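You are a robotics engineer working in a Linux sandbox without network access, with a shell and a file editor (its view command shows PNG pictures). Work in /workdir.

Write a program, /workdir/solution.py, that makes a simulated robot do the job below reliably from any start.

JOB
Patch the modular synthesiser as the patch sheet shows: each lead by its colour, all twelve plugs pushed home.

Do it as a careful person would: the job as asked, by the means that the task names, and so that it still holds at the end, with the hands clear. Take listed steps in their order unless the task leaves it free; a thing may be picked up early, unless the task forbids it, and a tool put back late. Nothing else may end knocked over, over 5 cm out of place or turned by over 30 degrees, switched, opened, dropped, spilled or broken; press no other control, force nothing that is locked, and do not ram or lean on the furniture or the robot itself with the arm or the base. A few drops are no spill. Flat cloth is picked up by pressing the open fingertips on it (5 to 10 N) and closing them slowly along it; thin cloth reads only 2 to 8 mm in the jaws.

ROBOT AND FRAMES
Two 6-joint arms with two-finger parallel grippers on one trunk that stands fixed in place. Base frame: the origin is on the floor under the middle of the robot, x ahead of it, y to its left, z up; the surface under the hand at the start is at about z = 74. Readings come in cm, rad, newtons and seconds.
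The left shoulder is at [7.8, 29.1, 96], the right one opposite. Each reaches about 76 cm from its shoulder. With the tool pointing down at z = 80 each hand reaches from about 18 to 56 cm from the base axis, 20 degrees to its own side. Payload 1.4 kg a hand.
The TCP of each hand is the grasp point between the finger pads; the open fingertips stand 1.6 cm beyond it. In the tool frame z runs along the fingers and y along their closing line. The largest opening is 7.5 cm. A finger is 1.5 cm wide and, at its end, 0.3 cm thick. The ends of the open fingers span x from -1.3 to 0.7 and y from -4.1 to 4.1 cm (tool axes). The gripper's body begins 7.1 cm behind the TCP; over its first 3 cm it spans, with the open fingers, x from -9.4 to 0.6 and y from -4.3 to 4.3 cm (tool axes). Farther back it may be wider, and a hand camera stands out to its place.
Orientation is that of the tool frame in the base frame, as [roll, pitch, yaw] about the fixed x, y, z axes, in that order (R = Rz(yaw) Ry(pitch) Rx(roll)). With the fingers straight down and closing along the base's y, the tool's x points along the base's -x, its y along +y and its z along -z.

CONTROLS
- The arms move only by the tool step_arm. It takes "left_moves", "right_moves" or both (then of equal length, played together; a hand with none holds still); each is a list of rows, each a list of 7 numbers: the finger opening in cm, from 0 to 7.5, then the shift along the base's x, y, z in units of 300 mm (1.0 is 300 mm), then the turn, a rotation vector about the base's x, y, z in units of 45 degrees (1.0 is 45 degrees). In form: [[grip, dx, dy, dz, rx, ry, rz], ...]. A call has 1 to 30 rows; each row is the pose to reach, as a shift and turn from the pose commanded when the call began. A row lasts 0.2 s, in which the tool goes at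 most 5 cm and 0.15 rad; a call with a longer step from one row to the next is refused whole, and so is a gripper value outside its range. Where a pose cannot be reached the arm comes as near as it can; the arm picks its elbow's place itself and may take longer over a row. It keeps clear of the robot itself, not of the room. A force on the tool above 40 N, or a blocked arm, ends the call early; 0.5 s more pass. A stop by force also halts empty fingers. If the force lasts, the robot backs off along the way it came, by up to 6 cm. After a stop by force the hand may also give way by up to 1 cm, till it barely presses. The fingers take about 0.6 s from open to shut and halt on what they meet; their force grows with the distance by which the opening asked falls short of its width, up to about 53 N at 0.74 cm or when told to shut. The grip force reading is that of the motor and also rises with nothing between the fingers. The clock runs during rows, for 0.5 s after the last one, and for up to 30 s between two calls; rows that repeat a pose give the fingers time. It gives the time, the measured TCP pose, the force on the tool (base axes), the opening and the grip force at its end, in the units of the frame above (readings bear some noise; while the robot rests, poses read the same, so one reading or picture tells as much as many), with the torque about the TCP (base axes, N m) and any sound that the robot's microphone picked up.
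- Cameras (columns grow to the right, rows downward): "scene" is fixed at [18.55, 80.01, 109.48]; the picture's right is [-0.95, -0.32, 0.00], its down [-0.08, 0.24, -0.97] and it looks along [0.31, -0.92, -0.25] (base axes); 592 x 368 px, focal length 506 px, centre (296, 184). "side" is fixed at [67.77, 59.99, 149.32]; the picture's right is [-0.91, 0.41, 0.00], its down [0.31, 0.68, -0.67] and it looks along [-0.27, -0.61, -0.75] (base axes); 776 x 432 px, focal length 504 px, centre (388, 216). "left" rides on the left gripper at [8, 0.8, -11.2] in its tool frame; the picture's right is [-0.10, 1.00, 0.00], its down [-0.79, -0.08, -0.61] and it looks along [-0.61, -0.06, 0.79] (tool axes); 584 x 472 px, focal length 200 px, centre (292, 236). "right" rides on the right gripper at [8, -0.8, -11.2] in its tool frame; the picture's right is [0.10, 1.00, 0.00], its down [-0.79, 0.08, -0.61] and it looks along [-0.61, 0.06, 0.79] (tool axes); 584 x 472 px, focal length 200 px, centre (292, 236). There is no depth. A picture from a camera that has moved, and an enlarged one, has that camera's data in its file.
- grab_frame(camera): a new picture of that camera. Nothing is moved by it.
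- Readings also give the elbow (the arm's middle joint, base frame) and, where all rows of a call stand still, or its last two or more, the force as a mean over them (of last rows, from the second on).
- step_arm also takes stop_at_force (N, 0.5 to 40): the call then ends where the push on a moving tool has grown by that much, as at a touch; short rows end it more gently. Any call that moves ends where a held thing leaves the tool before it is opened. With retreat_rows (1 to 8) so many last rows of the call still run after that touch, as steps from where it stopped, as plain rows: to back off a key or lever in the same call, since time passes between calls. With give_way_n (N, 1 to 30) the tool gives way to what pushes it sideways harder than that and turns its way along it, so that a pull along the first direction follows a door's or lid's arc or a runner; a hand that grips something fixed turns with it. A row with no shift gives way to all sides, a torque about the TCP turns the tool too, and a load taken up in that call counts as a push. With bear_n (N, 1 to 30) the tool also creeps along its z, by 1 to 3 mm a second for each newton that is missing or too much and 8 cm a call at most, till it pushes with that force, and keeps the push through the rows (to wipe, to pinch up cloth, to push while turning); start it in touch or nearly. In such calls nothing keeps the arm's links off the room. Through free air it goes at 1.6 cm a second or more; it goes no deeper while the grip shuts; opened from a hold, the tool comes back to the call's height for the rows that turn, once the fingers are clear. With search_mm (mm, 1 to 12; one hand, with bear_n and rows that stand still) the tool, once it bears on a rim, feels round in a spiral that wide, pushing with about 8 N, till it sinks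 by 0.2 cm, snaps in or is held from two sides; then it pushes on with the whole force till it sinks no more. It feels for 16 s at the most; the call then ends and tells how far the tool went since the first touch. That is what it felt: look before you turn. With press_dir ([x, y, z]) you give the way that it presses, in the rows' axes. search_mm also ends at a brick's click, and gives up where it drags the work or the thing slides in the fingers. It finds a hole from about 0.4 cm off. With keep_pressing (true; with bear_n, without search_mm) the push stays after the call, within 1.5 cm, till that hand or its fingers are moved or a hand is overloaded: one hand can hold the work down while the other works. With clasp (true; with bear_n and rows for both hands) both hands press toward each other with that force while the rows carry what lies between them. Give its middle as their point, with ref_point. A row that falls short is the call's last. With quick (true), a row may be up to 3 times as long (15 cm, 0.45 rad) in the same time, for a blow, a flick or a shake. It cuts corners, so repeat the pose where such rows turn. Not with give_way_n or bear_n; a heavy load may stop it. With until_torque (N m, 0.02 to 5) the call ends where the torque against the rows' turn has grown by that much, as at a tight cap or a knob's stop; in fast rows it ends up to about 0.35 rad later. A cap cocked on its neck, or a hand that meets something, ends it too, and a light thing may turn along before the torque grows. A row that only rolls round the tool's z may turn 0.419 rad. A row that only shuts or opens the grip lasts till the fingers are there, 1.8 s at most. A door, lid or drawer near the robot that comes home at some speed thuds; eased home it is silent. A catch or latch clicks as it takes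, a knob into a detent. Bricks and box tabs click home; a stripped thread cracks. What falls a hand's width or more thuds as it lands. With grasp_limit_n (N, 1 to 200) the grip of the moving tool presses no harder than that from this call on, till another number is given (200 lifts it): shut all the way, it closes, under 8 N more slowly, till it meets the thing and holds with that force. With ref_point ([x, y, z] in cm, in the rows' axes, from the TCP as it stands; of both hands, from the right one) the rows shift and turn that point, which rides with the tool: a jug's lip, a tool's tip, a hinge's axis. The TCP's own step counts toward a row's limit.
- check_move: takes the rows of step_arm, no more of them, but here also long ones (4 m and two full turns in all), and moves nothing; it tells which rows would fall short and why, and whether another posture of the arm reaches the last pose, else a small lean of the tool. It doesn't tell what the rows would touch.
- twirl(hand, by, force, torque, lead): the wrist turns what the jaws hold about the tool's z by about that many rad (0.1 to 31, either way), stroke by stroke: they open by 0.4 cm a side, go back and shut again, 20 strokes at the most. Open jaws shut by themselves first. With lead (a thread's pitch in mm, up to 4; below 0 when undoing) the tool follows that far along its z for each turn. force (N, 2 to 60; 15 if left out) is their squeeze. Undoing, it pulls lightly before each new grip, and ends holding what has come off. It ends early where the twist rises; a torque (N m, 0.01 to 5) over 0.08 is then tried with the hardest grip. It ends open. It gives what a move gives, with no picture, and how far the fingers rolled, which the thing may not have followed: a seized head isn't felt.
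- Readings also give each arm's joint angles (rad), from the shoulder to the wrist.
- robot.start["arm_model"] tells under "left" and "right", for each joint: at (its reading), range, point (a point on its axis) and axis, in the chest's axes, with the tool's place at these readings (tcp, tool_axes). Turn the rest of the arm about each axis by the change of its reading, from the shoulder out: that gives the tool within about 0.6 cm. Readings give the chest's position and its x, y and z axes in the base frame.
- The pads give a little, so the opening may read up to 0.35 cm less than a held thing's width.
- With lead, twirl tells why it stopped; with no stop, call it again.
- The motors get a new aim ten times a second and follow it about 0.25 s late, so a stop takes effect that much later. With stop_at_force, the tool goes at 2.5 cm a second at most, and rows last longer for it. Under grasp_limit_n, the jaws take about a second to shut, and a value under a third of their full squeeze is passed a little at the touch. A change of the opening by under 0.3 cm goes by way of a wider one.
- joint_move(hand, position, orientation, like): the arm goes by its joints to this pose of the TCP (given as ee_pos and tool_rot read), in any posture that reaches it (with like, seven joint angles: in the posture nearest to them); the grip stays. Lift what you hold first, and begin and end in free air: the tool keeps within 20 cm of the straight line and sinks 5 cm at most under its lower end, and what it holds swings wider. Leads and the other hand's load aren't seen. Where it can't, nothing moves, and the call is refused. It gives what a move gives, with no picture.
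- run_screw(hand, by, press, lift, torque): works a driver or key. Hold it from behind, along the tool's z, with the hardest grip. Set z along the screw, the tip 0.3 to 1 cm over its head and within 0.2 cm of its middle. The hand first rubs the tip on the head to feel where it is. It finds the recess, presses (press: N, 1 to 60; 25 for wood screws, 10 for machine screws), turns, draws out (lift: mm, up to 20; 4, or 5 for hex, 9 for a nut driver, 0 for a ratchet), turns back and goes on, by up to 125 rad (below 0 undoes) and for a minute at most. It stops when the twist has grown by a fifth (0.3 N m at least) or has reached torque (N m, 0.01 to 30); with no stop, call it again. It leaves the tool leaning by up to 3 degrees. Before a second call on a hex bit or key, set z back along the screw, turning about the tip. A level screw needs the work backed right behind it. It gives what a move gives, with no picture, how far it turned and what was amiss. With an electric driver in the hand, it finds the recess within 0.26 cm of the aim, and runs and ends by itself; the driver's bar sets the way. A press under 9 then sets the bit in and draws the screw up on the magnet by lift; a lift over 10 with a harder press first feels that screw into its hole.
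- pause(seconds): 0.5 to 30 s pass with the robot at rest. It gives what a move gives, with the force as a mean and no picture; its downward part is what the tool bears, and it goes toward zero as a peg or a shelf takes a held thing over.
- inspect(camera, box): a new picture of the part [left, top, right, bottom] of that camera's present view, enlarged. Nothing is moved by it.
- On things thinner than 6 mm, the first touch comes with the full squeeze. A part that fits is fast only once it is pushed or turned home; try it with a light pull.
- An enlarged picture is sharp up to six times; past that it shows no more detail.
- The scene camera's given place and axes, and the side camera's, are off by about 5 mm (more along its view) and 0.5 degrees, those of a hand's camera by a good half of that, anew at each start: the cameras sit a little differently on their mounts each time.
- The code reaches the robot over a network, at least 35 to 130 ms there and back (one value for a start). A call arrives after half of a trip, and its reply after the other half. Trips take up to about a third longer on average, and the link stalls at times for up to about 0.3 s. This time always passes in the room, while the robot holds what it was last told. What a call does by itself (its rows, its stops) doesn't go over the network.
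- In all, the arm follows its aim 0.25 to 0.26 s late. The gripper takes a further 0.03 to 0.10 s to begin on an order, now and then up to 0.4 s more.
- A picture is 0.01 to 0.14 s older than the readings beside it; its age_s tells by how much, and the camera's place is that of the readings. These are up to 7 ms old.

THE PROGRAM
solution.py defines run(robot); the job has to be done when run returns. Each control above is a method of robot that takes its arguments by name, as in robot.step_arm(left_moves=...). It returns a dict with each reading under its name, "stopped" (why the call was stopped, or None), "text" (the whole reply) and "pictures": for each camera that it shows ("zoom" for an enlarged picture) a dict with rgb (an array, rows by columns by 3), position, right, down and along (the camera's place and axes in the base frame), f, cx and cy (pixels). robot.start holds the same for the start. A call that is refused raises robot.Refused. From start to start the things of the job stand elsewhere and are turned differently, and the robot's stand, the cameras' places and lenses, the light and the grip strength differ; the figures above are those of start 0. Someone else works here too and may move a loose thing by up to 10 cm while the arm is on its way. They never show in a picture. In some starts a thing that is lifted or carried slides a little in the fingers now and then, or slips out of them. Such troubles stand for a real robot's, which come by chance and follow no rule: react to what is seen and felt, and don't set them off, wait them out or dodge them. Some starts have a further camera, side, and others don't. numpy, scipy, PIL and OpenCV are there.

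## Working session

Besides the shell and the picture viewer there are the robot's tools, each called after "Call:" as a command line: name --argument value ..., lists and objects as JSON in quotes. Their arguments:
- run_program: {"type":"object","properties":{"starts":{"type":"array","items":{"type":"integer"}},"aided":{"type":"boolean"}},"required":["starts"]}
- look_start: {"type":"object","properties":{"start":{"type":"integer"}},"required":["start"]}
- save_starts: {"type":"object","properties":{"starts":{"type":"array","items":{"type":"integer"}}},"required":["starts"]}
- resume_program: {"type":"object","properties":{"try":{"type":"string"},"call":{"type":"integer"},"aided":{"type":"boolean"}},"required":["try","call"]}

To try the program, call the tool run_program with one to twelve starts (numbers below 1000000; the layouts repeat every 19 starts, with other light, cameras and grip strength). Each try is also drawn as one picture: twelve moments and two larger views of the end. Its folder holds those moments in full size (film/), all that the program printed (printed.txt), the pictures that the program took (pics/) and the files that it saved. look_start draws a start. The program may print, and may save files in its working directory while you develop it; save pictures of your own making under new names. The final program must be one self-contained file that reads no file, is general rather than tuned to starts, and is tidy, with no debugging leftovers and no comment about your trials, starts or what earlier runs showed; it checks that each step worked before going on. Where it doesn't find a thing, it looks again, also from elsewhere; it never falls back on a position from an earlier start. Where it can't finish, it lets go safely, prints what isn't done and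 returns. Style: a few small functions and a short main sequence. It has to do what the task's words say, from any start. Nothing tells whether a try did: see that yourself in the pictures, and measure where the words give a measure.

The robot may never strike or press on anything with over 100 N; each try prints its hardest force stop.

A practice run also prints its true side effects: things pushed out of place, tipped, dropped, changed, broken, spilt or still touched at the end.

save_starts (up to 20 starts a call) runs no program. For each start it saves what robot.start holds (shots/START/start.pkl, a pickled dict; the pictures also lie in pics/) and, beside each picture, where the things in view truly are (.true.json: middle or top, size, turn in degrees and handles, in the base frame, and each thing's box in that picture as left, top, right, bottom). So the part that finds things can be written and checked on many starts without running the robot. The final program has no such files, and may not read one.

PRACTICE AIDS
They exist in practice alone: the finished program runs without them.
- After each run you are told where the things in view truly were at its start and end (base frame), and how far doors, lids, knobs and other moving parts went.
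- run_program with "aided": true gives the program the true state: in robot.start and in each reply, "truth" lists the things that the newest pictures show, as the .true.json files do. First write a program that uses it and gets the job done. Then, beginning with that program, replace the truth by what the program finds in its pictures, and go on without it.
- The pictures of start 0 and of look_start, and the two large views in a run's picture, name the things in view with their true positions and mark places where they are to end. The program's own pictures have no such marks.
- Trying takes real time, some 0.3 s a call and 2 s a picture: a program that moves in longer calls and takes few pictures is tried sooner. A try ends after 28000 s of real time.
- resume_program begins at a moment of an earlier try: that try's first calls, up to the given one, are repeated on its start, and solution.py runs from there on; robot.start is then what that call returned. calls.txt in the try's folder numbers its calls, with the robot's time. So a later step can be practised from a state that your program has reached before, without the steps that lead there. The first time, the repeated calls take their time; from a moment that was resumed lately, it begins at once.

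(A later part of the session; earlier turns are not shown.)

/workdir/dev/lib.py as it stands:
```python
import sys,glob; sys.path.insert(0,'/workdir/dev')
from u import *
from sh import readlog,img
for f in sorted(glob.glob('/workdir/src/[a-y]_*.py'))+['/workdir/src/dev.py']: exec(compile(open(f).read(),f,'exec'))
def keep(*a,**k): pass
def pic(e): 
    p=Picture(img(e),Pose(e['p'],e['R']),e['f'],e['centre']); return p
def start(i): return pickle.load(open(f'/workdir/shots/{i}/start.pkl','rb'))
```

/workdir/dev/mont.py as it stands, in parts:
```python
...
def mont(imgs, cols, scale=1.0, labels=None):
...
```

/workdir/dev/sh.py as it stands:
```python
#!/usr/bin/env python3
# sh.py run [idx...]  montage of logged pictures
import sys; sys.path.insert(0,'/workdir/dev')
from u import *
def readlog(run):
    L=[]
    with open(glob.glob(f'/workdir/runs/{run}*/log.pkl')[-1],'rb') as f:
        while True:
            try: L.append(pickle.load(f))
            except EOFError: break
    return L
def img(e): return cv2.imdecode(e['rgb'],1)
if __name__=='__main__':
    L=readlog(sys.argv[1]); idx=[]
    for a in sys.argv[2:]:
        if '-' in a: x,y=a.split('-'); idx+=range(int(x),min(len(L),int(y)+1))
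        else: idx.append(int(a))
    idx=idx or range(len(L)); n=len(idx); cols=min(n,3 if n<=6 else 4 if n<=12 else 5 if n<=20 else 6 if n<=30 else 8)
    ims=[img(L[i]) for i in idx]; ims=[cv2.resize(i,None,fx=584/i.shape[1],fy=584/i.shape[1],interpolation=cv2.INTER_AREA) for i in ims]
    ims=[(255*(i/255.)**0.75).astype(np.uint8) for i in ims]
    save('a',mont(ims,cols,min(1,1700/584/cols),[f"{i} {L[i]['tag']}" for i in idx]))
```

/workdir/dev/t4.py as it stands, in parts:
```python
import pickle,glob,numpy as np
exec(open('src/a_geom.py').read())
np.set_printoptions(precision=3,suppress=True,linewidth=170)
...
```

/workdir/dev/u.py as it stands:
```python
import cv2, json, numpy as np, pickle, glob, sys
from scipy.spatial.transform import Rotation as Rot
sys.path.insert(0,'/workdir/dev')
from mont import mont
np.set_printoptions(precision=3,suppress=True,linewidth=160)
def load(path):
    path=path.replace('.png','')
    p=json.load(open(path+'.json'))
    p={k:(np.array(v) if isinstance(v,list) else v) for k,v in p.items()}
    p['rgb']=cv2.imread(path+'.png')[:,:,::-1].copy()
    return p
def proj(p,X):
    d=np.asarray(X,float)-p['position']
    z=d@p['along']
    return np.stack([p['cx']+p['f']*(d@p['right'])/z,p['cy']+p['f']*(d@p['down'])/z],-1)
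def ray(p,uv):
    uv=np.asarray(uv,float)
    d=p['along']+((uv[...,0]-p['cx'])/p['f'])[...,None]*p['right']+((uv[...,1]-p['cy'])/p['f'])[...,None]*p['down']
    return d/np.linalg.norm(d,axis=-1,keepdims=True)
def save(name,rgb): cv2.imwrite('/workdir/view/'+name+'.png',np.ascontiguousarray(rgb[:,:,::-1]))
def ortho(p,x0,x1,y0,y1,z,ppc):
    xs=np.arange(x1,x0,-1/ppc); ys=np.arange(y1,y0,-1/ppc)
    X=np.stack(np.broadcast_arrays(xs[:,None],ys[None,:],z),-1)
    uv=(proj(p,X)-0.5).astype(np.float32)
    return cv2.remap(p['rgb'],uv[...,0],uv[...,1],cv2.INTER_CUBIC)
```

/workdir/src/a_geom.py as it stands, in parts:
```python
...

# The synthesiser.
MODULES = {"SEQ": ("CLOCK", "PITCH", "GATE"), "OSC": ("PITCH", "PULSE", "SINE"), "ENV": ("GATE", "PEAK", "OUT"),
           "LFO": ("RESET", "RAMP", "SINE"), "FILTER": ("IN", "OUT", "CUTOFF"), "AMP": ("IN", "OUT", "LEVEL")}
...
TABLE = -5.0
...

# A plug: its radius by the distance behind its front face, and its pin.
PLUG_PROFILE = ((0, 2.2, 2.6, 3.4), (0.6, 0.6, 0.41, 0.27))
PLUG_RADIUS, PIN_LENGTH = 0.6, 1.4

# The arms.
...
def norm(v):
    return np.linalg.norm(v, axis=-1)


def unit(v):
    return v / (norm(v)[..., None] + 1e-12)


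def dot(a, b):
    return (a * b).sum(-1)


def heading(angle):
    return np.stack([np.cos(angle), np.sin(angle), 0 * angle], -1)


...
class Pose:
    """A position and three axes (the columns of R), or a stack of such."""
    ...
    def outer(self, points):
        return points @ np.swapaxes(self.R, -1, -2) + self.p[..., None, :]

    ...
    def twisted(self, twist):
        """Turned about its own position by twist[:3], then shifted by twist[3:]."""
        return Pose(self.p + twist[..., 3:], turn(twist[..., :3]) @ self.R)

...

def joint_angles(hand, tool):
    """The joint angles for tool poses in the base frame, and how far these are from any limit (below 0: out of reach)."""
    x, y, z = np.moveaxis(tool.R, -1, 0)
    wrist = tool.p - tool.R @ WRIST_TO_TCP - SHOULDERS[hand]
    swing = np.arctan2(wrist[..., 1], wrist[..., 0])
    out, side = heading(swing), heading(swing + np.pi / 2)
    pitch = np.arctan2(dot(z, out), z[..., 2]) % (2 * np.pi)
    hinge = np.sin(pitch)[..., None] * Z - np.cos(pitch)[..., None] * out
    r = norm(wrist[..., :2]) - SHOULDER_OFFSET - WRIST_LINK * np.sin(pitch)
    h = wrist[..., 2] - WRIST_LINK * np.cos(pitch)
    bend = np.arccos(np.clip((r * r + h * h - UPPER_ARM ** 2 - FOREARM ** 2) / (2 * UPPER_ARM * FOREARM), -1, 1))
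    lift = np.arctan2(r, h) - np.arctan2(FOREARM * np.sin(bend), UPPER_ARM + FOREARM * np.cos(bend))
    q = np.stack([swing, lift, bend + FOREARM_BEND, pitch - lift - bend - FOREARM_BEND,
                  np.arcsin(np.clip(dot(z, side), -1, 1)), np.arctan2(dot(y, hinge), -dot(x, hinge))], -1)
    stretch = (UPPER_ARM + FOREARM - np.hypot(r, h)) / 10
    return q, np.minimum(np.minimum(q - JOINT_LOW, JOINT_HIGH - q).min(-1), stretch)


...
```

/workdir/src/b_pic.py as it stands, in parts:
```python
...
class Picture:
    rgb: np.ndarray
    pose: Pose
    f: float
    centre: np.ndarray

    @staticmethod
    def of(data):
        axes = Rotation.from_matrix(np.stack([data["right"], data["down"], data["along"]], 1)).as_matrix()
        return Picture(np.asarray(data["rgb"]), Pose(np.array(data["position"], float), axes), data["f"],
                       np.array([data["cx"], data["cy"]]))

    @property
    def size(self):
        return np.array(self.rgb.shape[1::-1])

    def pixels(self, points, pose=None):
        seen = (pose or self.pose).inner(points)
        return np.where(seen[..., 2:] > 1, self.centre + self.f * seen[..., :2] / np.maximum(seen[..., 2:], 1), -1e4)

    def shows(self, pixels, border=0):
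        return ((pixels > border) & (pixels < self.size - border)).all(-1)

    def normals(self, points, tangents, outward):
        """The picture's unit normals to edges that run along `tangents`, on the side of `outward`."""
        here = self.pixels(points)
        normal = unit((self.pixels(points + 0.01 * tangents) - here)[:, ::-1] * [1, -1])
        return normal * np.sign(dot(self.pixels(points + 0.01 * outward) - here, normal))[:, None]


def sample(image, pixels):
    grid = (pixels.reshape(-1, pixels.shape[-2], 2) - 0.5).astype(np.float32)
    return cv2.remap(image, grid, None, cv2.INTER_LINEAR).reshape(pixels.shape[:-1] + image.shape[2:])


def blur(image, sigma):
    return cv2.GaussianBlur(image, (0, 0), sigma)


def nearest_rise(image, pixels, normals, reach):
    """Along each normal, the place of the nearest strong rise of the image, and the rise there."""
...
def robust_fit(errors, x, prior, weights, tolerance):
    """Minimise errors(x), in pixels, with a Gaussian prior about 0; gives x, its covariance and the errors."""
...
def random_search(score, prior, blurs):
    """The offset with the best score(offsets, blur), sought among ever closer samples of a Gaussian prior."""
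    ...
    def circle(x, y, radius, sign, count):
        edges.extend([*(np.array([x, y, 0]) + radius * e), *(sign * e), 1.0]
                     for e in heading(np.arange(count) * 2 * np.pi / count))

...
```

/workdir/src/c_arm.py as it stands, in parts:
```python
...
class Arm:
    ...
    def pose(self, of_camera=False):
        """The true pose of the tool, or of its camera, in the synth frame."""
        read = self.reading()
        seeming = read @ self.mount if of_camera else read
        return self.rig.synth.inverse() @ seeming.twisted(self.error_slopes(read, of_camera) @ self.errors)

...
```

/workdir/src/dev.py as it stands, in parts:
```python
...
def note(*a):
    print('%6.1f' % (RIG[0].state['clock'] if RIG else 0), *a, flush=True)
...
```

View /workdir/view/a.png

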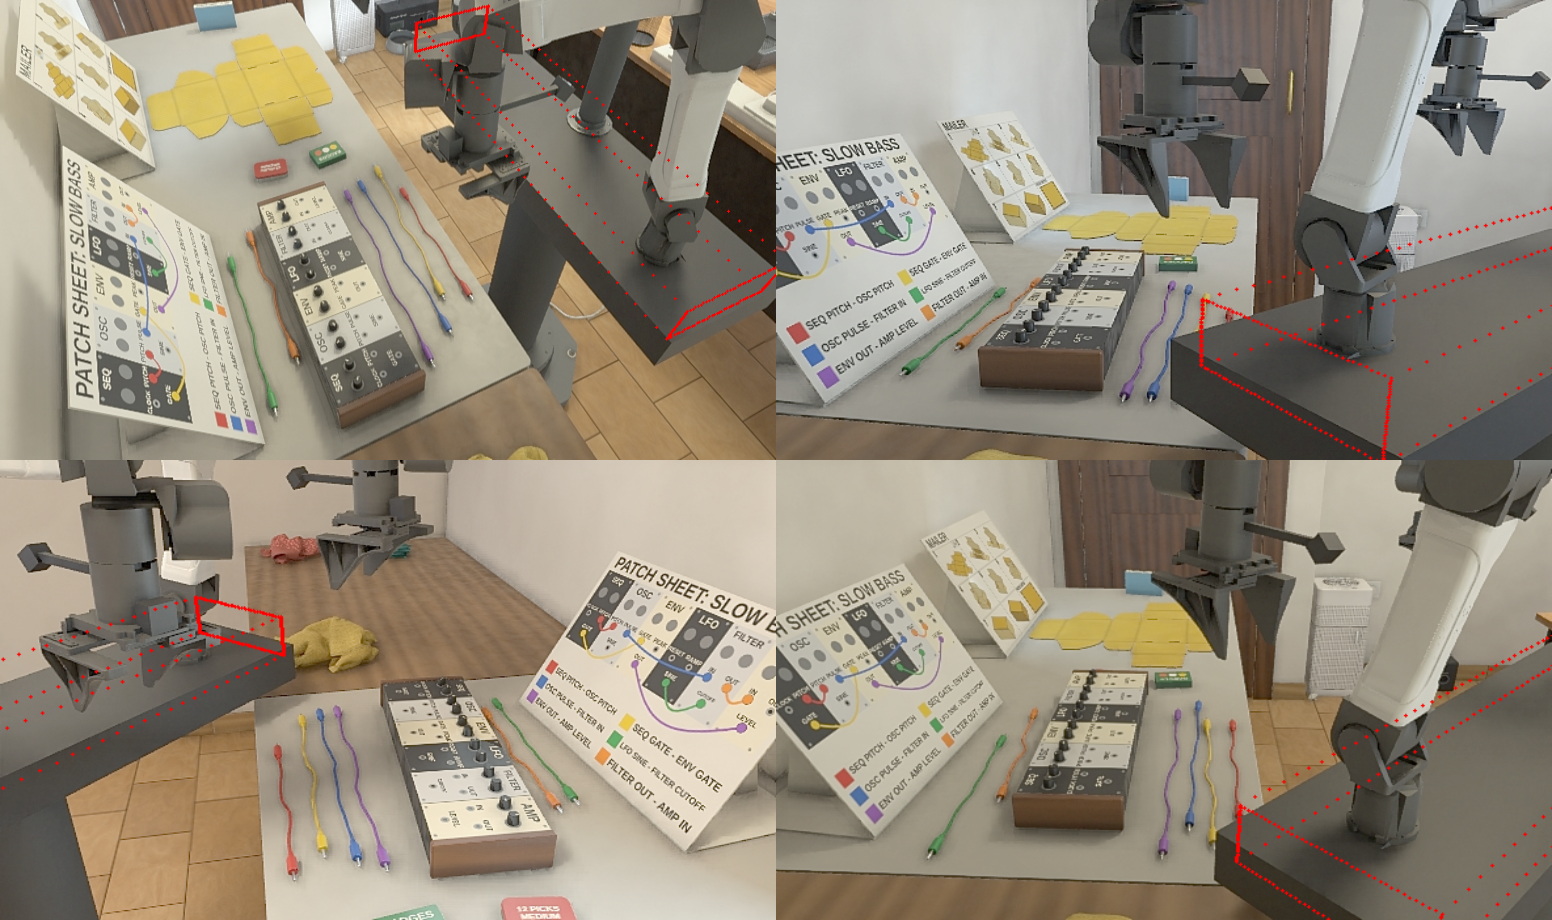

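```bash
cd /workdir; python3 - <<'E'
s=open('src/a_geom.py').read()
s=s.replace('''# A plug: its radius by the distance behind its front face, and its pin.
PLUG_PROFILE = ((0, 2.2, 2.6, 3.4), (0.6, 0.6, 0.41, 0.27))
PLUG_RADIUS, PIN_LENGTH = 0.6, 1.4
''','''# A plug's pose has z along the pin and its origin FACE behind the front face. The profile is the radius by z.
FACE, PIN_LENGTH, PLUG_RADIUS = 1.0, 1.4, 0.6
PLUG_PROFILE = ((-2.4, -1.6, -1.2, FACE), (0.27, 0.41, 0.6, 0.6))
''')
s=s.replace('''# The synthesiser.
''','''# The patch: each lead's hue (degrees), length, and two jacks.
LEADS = {"orange": (24, 22, "FILTER OUT", "AMP IN"), "green": (136, 24, "LFO SINE", "FILTER CUTOFF"),
         "blue": (223.5, 32, "OSC PULSE", "FILTER IN"), "red": (1.5, 22, "SEQ PITCH", "OSC PITCH"),
         "yellow": (49, 28, "ENV GATE", "SEQ GATE"), "purple": (264, 34, "ENV OUT", "AMP LEVEL")}

# The synthesiser.
''')
s=s.replace('''def joint_angles(hand, tool):''','''def pointing(p, z):
    """Poses at p with their z along the given directions."""
    p, z = np.broadcast_arrays(p, unit(z))
    x = unit(np.cross(np.where(abs(z[..., 2:]) < 0.95, Z, X), z))
    return Pose(p, np.stack([x, np.cross(z, x), z], -1))


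def joint_angles(hand, tool):''')
open('src/a_geom.py','w').write(s)
s=open('src/b_pic.py').read()
s=s.replace('''    centre: np.ndarray

''','''    centre: np.ndarray
    white: np.ndarray = 120.0

''',1)
s=s.replace('''    def shows(self''','''    def rays(self, pixels):
        """The ways from the camera through pixels, each 1 cm deep."""
        return np.concatenate([(pixels - self.centre) / self.f, 1 + 0 * pixels[..., :1]], -1) @ self.pose.R.T

    def scale(self, point):
        """Pixels per cm at a point."""
        return self.f / dot(point - self.pose.p, self.pose.R[:, 2])

    def shows(self''')
open('src/b_pic.py','w').write(s)
E
cat > src/b_plug.py <<'E'


# ---------------------------------------------------------------- seeing plugs

def colour_maps(picture, colour):
    """How surely each pixel has a lead's colour (0 to 1), and how strongly it is tinted that way."""
    hue = LEADS[colour][0]
    rgb = blur(picture.rgb.astype(np.float32), 0.7) / np.float32(picture.white)
    hsv = cv2.cvtColor(rgb, cv2.COLOR_RGB2HSV)
    off = abs((hsv[..., 0] - hue + 180) % 360 - 180)
    width, pale = (11, 0.36) if hue < 60 else (22, 0.22)
    sure = np.clip((width - off) / 4 + 0.5, 0, 1) * np.clip((hsv[..., 1] * hsv[..., 2] / (hsv[..., 2] + 0.12) - pale) * 8 + 0.5, 0, 1)
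    return sure, rgb @ np.cos(np.radians(hue - np.float32([0, 120, 240])))


def plug_outline(plug, eye):
    """Points on plugs' outlines as seen from `eye` (the first six on the front face), and the outward way at each."""
    pin, view = plug.R[..., None, :, 2], unit(plug.p - eye)[..., None, :]
    slant, across = dot(pin, view)[..., None], unit(np.cross(pin, view))
    away, ahead = np.cross(across, pin) * np.sign(slant), unit(pin - slant * view)
    sine = np.outer([0.42, 0.6, 0.78], [1, -1]).reshape(-1, 1)
    cosine = np.sqrt(1 - sine ** 2)
    face = FACE * pin + PLUG_RADIUS * (sine * across - cosine * away)
    face_out = unit(sine * abs(slant) * across + cosine * ahead)
    z = np.repeat([0.8, 0.6, 0.4, 0.15, -0.1, -0.4, -0.7, -1.0, -1.4, -1.75, -2.0, -2.25], 2)[:, None]
    radius = np.interp(z, *PLUG_PROFILE)
    taper = (radius - np.interp(z - 0.01, *PLUG_PROFILE)) / 0.01
    cosine = np.minimum(taper * abs(slant) / np.sqrt(1.0001 - slant ** 2), 0.9)
    radial = np.resize([1, -1], z.shape) * np.sqrt(1 - cosine ** 2) * across + cosine * away
    return (plug.p[..., None, :] + np.concatenate([face, z * pin + radius * radial], -2),
            np.concatenate([face_out, unit(radial - taper * pin)], -2))


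def outline_contrast(picture, image, plugs, gap):
    """How much brighter the image is `gap` inside the plugs' outlines than outside, at each point of them."""
    points, outward = plug_outline(plugs, picture.pose.p)
    return sample(image, picture.pixels(points - gap * outward)) - sample(image, picture.pixels(points + gap * outward))


def guess_plugs(picture, colour):
    """Rough poses of what may be plugs: places where the colour is as thick as a plug, the likeliest first."""
    sure = colour_maps(picture, colour)[0]
    solid = cv2.morphologyEx(np.uint8(sure > 0.5), cv2.MORPH_CLOSE, np.ones((3, 3), np.uint8))
    thickness = blur(cv2.distanceTransform(solid, cv2.DIST_L2, 5), 1.0)
    rows, columns = np.nonzero((thickness > 1.3) & (thickness >= cv2.dilate(thickness, np.ones((9, 9), np.uint8))))
    rays = picture.rays(np.stack([columns, rows], 1) + 0.5)
    soft, found = blur(sure, 1.0), []
    for ray, half_width in zip(rays, thickness[rows, columns]):
        on_table = (TABLE + PLUG_RADIUS - picture.pose.p[2]) / min(ray[2], -1e-3)
        depths = on_table * np.array([1, 0.9, 0.8, 0.7, 0.6])
        places = picture.pose.p + depths[:, None] * ray
        places = places[in_work_area(places) & (abs(np.log(PLUG_RADIUS * picture.f / depths / half_width) - 0.25) < 0.55)]
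        if len(places):
            pins = unit(heading(np.arange(24) * np.pi / 12) - np.array([0, 0.6, 1.6])[:, None, None] * Z).reshape(-1, 3)
            middles = places[:, None, None] + np.array([-0.6, 0, 0.6])[:, None, None] * pins
            plugs = pointing(middles.reshape(-1, 3), np.broadcast_to(pins, middles.shape).reshape(-1, 3))
            contrast = outline_contrast(picture, soft, plugs, 0.25)
            scores = 0.7 * contrast.mean(1) + 0.3 * contrast[:, :6].mean(1)
            found.append((scores.max(), plugs[np.argmax(scores)]))
    guesses = []
    for score, plug in sorted(found, key=lambda item: -item[0]):
        if score > 0.35 and all(norm(picture.pixels(plug.p[None]) - picture.pixels(other.p[None]))[0]
                                > 2 * picture.scale(plug.p) for other in guesses):
            guesses.append(plug)
            note('guess %s %.2f' % (colour, score), plug.p, plug.R[:, 2])  # DEV
    return guesses


def in_work_area(points):
    return ((points > [-32, -36, TABLE - 1]) & (points < [24, 36, 9])).all(-1)


def fit_plug(picture, colour, guess, prior):
    """Fit a plug's outline near a guess whose twist has the covariance `prior`.

    Gives the pose, its covariance, and which points of the outline fit.
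    """
    sure, tint = colour_maps(picture, colour)
    scale, inverse = picture.scale(guess.p), np.linalg.inv(prior)

    def score(twists, sigma):
        contrast = outline_contrast(picture, blur(sure, max(sigma * scale, 0.7)), guess.twisted(twists), 1.3 * sigma)
        return contrast.sum(1) + contrast[:, :6].sum(1) - 0.2 * dot(twists @ inverse, twists)

    def pixels(twists):
        return picture.pixels(plug_outline(guess.twisted(twists), picture.pose.p)[0])

    twist = random_search(score, prior, np.geomspace(0.22, 0.07, 6))
    for reach in (0.1, 0.06, 0.04):
        points, outward = plug_outline(guess.twisted(twist), picture.pose.p)
        inward = unit(picture.pixels(points - 0.01 * outward) - picture.pixels(points))
        found, rise = nearest_rise(tint, picture.pixels(points), inward, max(2, round(reach * scale)))
        usable = (rise > 0.015) & (sample(sure, found + (2 + 0.1 * scale) * inward) > 0.3) & picture.shows(found, 3)
        twist, covariance, errors = robust_fit(lambda t: dot(pixels(t) - found, inward), twist, prior,
                                               usable * 0.15, max(0.6, reach * scale / 3))
    return guess.twisted(twist), covariance, usable & (abs(errors) < 0.7 + 0.02 * scale)


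def spread(angle, shift, depth=0.0, view=Z):
    """A twist's covariance: `angle` and `shift` every way, and `depth` more along `view`."""
    covariance = np.diag([angle] * 3 + [shift] * 3) ** 2
    covariance[3:, 3:] += depth ** 2 * np.outer(unit(view), unit(view))
    return covariance
E
cat >> dev/lib.py <<'E'
def draw_plug(p,plug,ok=None,o=None,k=1):
    if o is None: o=(255*(p.rgb/255.)**.75).astype(np.uint8).copy()
    uv=p.pixels(plug_outline(plug,p.pose.p)[0])
    for j,u in enumerate(uv):
        cv2.circle(o,(int(u[0]*16-8),int(u[1]*16-8)),int(32*k),(0,255,0) if ok is None or ok[j] else (255,0,255),-1,cv2.LINE_AA,4)
    u=p.pixels(plug.outer(np.array([[0,0,2.4]])))[0]; cv2.circle(o,(int(u[0]*16-8),int(u[1]*16-8)),int(48*k),(0,255,255),1,cv2.LINE_AA,4)
    return o
def table_white(p):
    g=np.array([[x,y,-5] for x in np.arange(-21,-8,1.) for y in np.arange(-24,24,1.)]); uv=p.pixels(g); uv=uv[p.shows(uv,2)]
    return np.median(sample(p.rgb,uv),0)
E
cat > dev/t9.py <<'E'
exec(open('/workdir/dev/lib.py').read())
import time
L=readlog('006'); w=table_white(pic(L[0])); print(w); ims=[]
for i in (0,2,22):
    p=pic(L[i]); p.white=w; o=None
    for c in LEADS:
        t=time.time()
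        for g in guess_plugs(p,c): o=draw_plug(p,g,o=o,k=.3)
        print(c,round(time.time()-t,2))
    ims.append(o)
phi=np.radians(60); d_t=np.array([np.sin(phi),0,np.cos(phi)]); u_t=np.array([np.cos(phi),0,-np.sin(phi)]); F_t=np.array([.7,0,1.6])+.4*d_t-.1*u_t
for run,idx in (('006',(3,4,8,11,15,17)),('009',(4,))):
  L=readlog(run)
  for i in idx:
    p=pic(L[i]); p.white=w; T=Pose(*L[i]['tool'])
    g=pointing(np.array([-20.93,9.85,-4.4]),Y) if i<5 and run=='006' else T@pointing(F_t-d_t,d_t)
    t=time.time(); f,cov,ok=fit_plug(p,'red',g,spread(.15,.3)); h=T.inverse()@f
    print(i,f.p,f.R[:,2],'inhand',h.p-(F_t-d_t),np.degrees(np.arctan2(h.R[0,2],h.R[2,2])).round(1),np.degrees(h.R[1,2]).round(1),ok.sum(),'sd',np.sqrt(np.diag(cov)),round(time.time()-t,2))
    ims.append(draw_plug(p,f,ok))
save('a',mont(ims,4,.8))
E
python3 dev/t9.py
```

```text
[137. 119.  94.]
   0.0 guess orange 0.41 [-23.6   -8.88   7.64] [ 0.5  -0.87  0.  ]
   0.0 guess orange 0.39 [-1.28 24.16 -4.91] [-0.26  0.46 -0.85]
orange 0.09
   0.0 guess green 0.83 [-15.33 -16.22   7.95] [-0.43 -0.74 -0.51]
   0.0 guess green 0.75 [-10.85 -24.33   1.62] [1. 0. 0.]
   0.0 guess green 0.70 [ 4.96 -7.36  4.94] [ 0.61 -0.61 -0.51]
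   0.0 guess green 0.48 [ -9.77 -34.93  -4.4 ] [ 0.22 -0.83 -0.51]
green 0.08
   0.0 guess blue 0.94 [-15.03 -16.07   1.62] [-0. -1.  0.]
   0.0 guess blue 0.91 [-15.97  11.84   5.14] [ 0.14  0.51 -0.85]
   0.0 guess blue 0.46 [-14.64   6.48  -3.89] [ 0.14 -0.51 -0.85]
   0.0 guess blue 0.46 [-14.05 -17.61  -3.89] [ 0.14 -0.51 -0.85]
   0.0 guess blue 0.43 [-14.03 -14.74  -4.91] [ 0.14 -0.51 -0.85]
blue 0.07
   0.0 guess red 0.97 [-21.07 -16.44  -4.4 ] [-0. -1.  0.]
   0.0 guess red 0.96 [-20.74   9.35  -1.7 ] [ 0.    0.86 -0.51]
   0.0 guess red 0.77 [ -5.84 -22.93   4.94] [ 0.22 -0.83 -0.51]
   0.0 guess red 0.76 [ -2.61 -21.9    4.63] [ 0.97 -0.26  0.  ]
   0.0 guess red 0.64 [ -2.55 -25.56   1.62] [-0.61 -0.61 -0.51]
   0.0 guess red 0.37 [-20.74   5.25  -3.89] [-0.   -0.53 -0.85]
red 0.1
   0.0 guess yellow 0.95 [-17.15   7.45   1.62] [ 0.14  0.51 -0.85]
   0.0 guess yellow 0.91 [-18.81 -24.52  -4.4 ] [-0. -1.  0.]
   0.0 guess yellow 0.62 [ -7.75 -28.51   4.32] [ 0.43 -0.74 -0.51]
   0.0 guess yellow 0.45 [-18.67 -19.75  -4.71] [-0.   -0.86 -0.51]
yellow 0.04
   0.0 guess purple 0.92 [-11.06 -17.93  -1.39] [-0. -1.  0.]
   0.0 guess purple 0.91 [-10.94  15.4    1.31] [ 0.22  0.83 -0.51]
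purple 0.03
   0.0 guess orange 0.75 [-26.15   4.44   2.85] [-0.37 -0.37 -0.85]
   0.0 guess orange 0.73 [-3.16 23.41 -4.4 ] [0.87 0.5  0.  ]
   0.0 guess orange 0.61 [-30.09   0.58   2.85] [-0.97 -0.26  0.  ]
   0.0 guess orange 0.42 [-20.38  23.04  -0.47] [-0.61  0.61 -0.51]
   0.0 guess orange 0.42 [-29.75   8.73   2.85] [ 0.97 -0.26  0.  ]
   0.0 guess orange 0.40 [-10.6   26.08  -3.89] [ 0.14 -0.51 -0.85]
   0.0 guess orange 0.36 [-17.04  20.     2.85] [-0.14  0.51 -0.85]
orange 0.11
green 0.01
   0.0 guess blue 0.99 [-14.84  13.63  -2.59] [0. 1. 0.]
blue 0.17
   0.0 guess red 0.97 [-20.98   9.66  -4.71] [ 0.    0.86 -0.51]
red 0.03
   0.0 guess yellow 0.94 [-16.41   7.58  -4.91] [ 0.26 -0.46 -0.85]
yellow 0.02
   0.0 guess purple 0.99 [-8.9  17.51 -4.4 ] [0. 1. 0.]
   0.0 guess purple 0.56 [-9.1   4.23 -4.4 ] [ 0.46 -0.26 -0.85]
purple 0.05
   0.0 guess orange 0.67 [-3.56 22.05 -1.71] [0.97 0.26 0.  ]
   0.0 guess orange 0.65 [11.21  0.35 -0.37] [ 0.87 -0.5   0.  ]
orange 0.04
   0.0 guess green 0.61 [15.73 -1.25  0.98] [ 0.74 -0.43 -0.51]
green 0.02
blue 0.01
   0.0 guess red 0.99 [-12.27   8.15   0.47] [ 0.37 -0.37 -0.85]
   0.0 guess red 0.88 [ 1.9  15.74  0.98] [ 0.53  0.   -0.85]
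   0.0 guess red 0.52 [17.61 -6.89 -3.36] [ 0.74 -0.43 -0.51]
red 0.04
yellow 0.01
   0.0 guess purple 0.78 [ 6.34 17.01  0.98] [-1.  0.  0.]
   0.0 guess purple 0.52 [-14.27  16.4   -0.37] [ 0.83 -0.22 -0.51]
   0.0 guess purple 0.40 [-8.18 12.69 -4.71] [ 0.83 -0.22 -0.51]
   0.0 guess purple 0.39 [-7.52  2.99 -3.89] [-0.51  0.14 -0.85]
purple 0.05
3 [-21.1    9.83  -4.56] [ 0.    1.   -0.06] inhand [-1.12 -0.04  1.74] 56.4 0.2 27 sd [0.06 0.15 0.01 0.01 0.02 0.11] 0.1
4 [-20.97   9.83  -4.59] [0.01 1.   0.08] inhand [-0.47  0.2   0.24] 63.8 0.9 23 sd [0.08 0.15 0.01 0.01 0.03 0.1 ] 0.1
8 [-20.34   9.33   3.73] [-0.    1.   -0.01] inhand [-0.22  0.04  0.07] 60.7 -0.0 11 sd [0.1  0.15 0.01 0.01 0.05 0.27] 0.1
11 [-0.32 16.05  6.85] [ 0.07 -0.   -1.  ] inhand [-0.21  0.04 -0.03] 55.5 -0.9 13 sd [0.01 0.09 0.15 0.2  0.01 0.03] 0.1
15 [ 0.24 15.81  2.88] [-0.03  0.01 -1.  ] inhand [-0.29 -0.02  0.23] 61.6 0.4 11 sd [0.02 0.08 0.15 0.18 0.01 0.04] 0.07
17 [ 0.3  15.71  2.29] [-0.03  0.01 -1.  ] inhand [-0.32 -0.02  0.28] 61.7 0.5 12 sd [0.02 0.1  0.15 0.18 0.01 0.05] 0.07
4 [ 0.05 15.84  6.8 ] [-0.08  0.01 -1.  ] inhand [0.09 0.13 0.08] 64.2 0.5 13 sd [0.01 0.08 0.15 0.12 0.01 0.03] 0.07
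```

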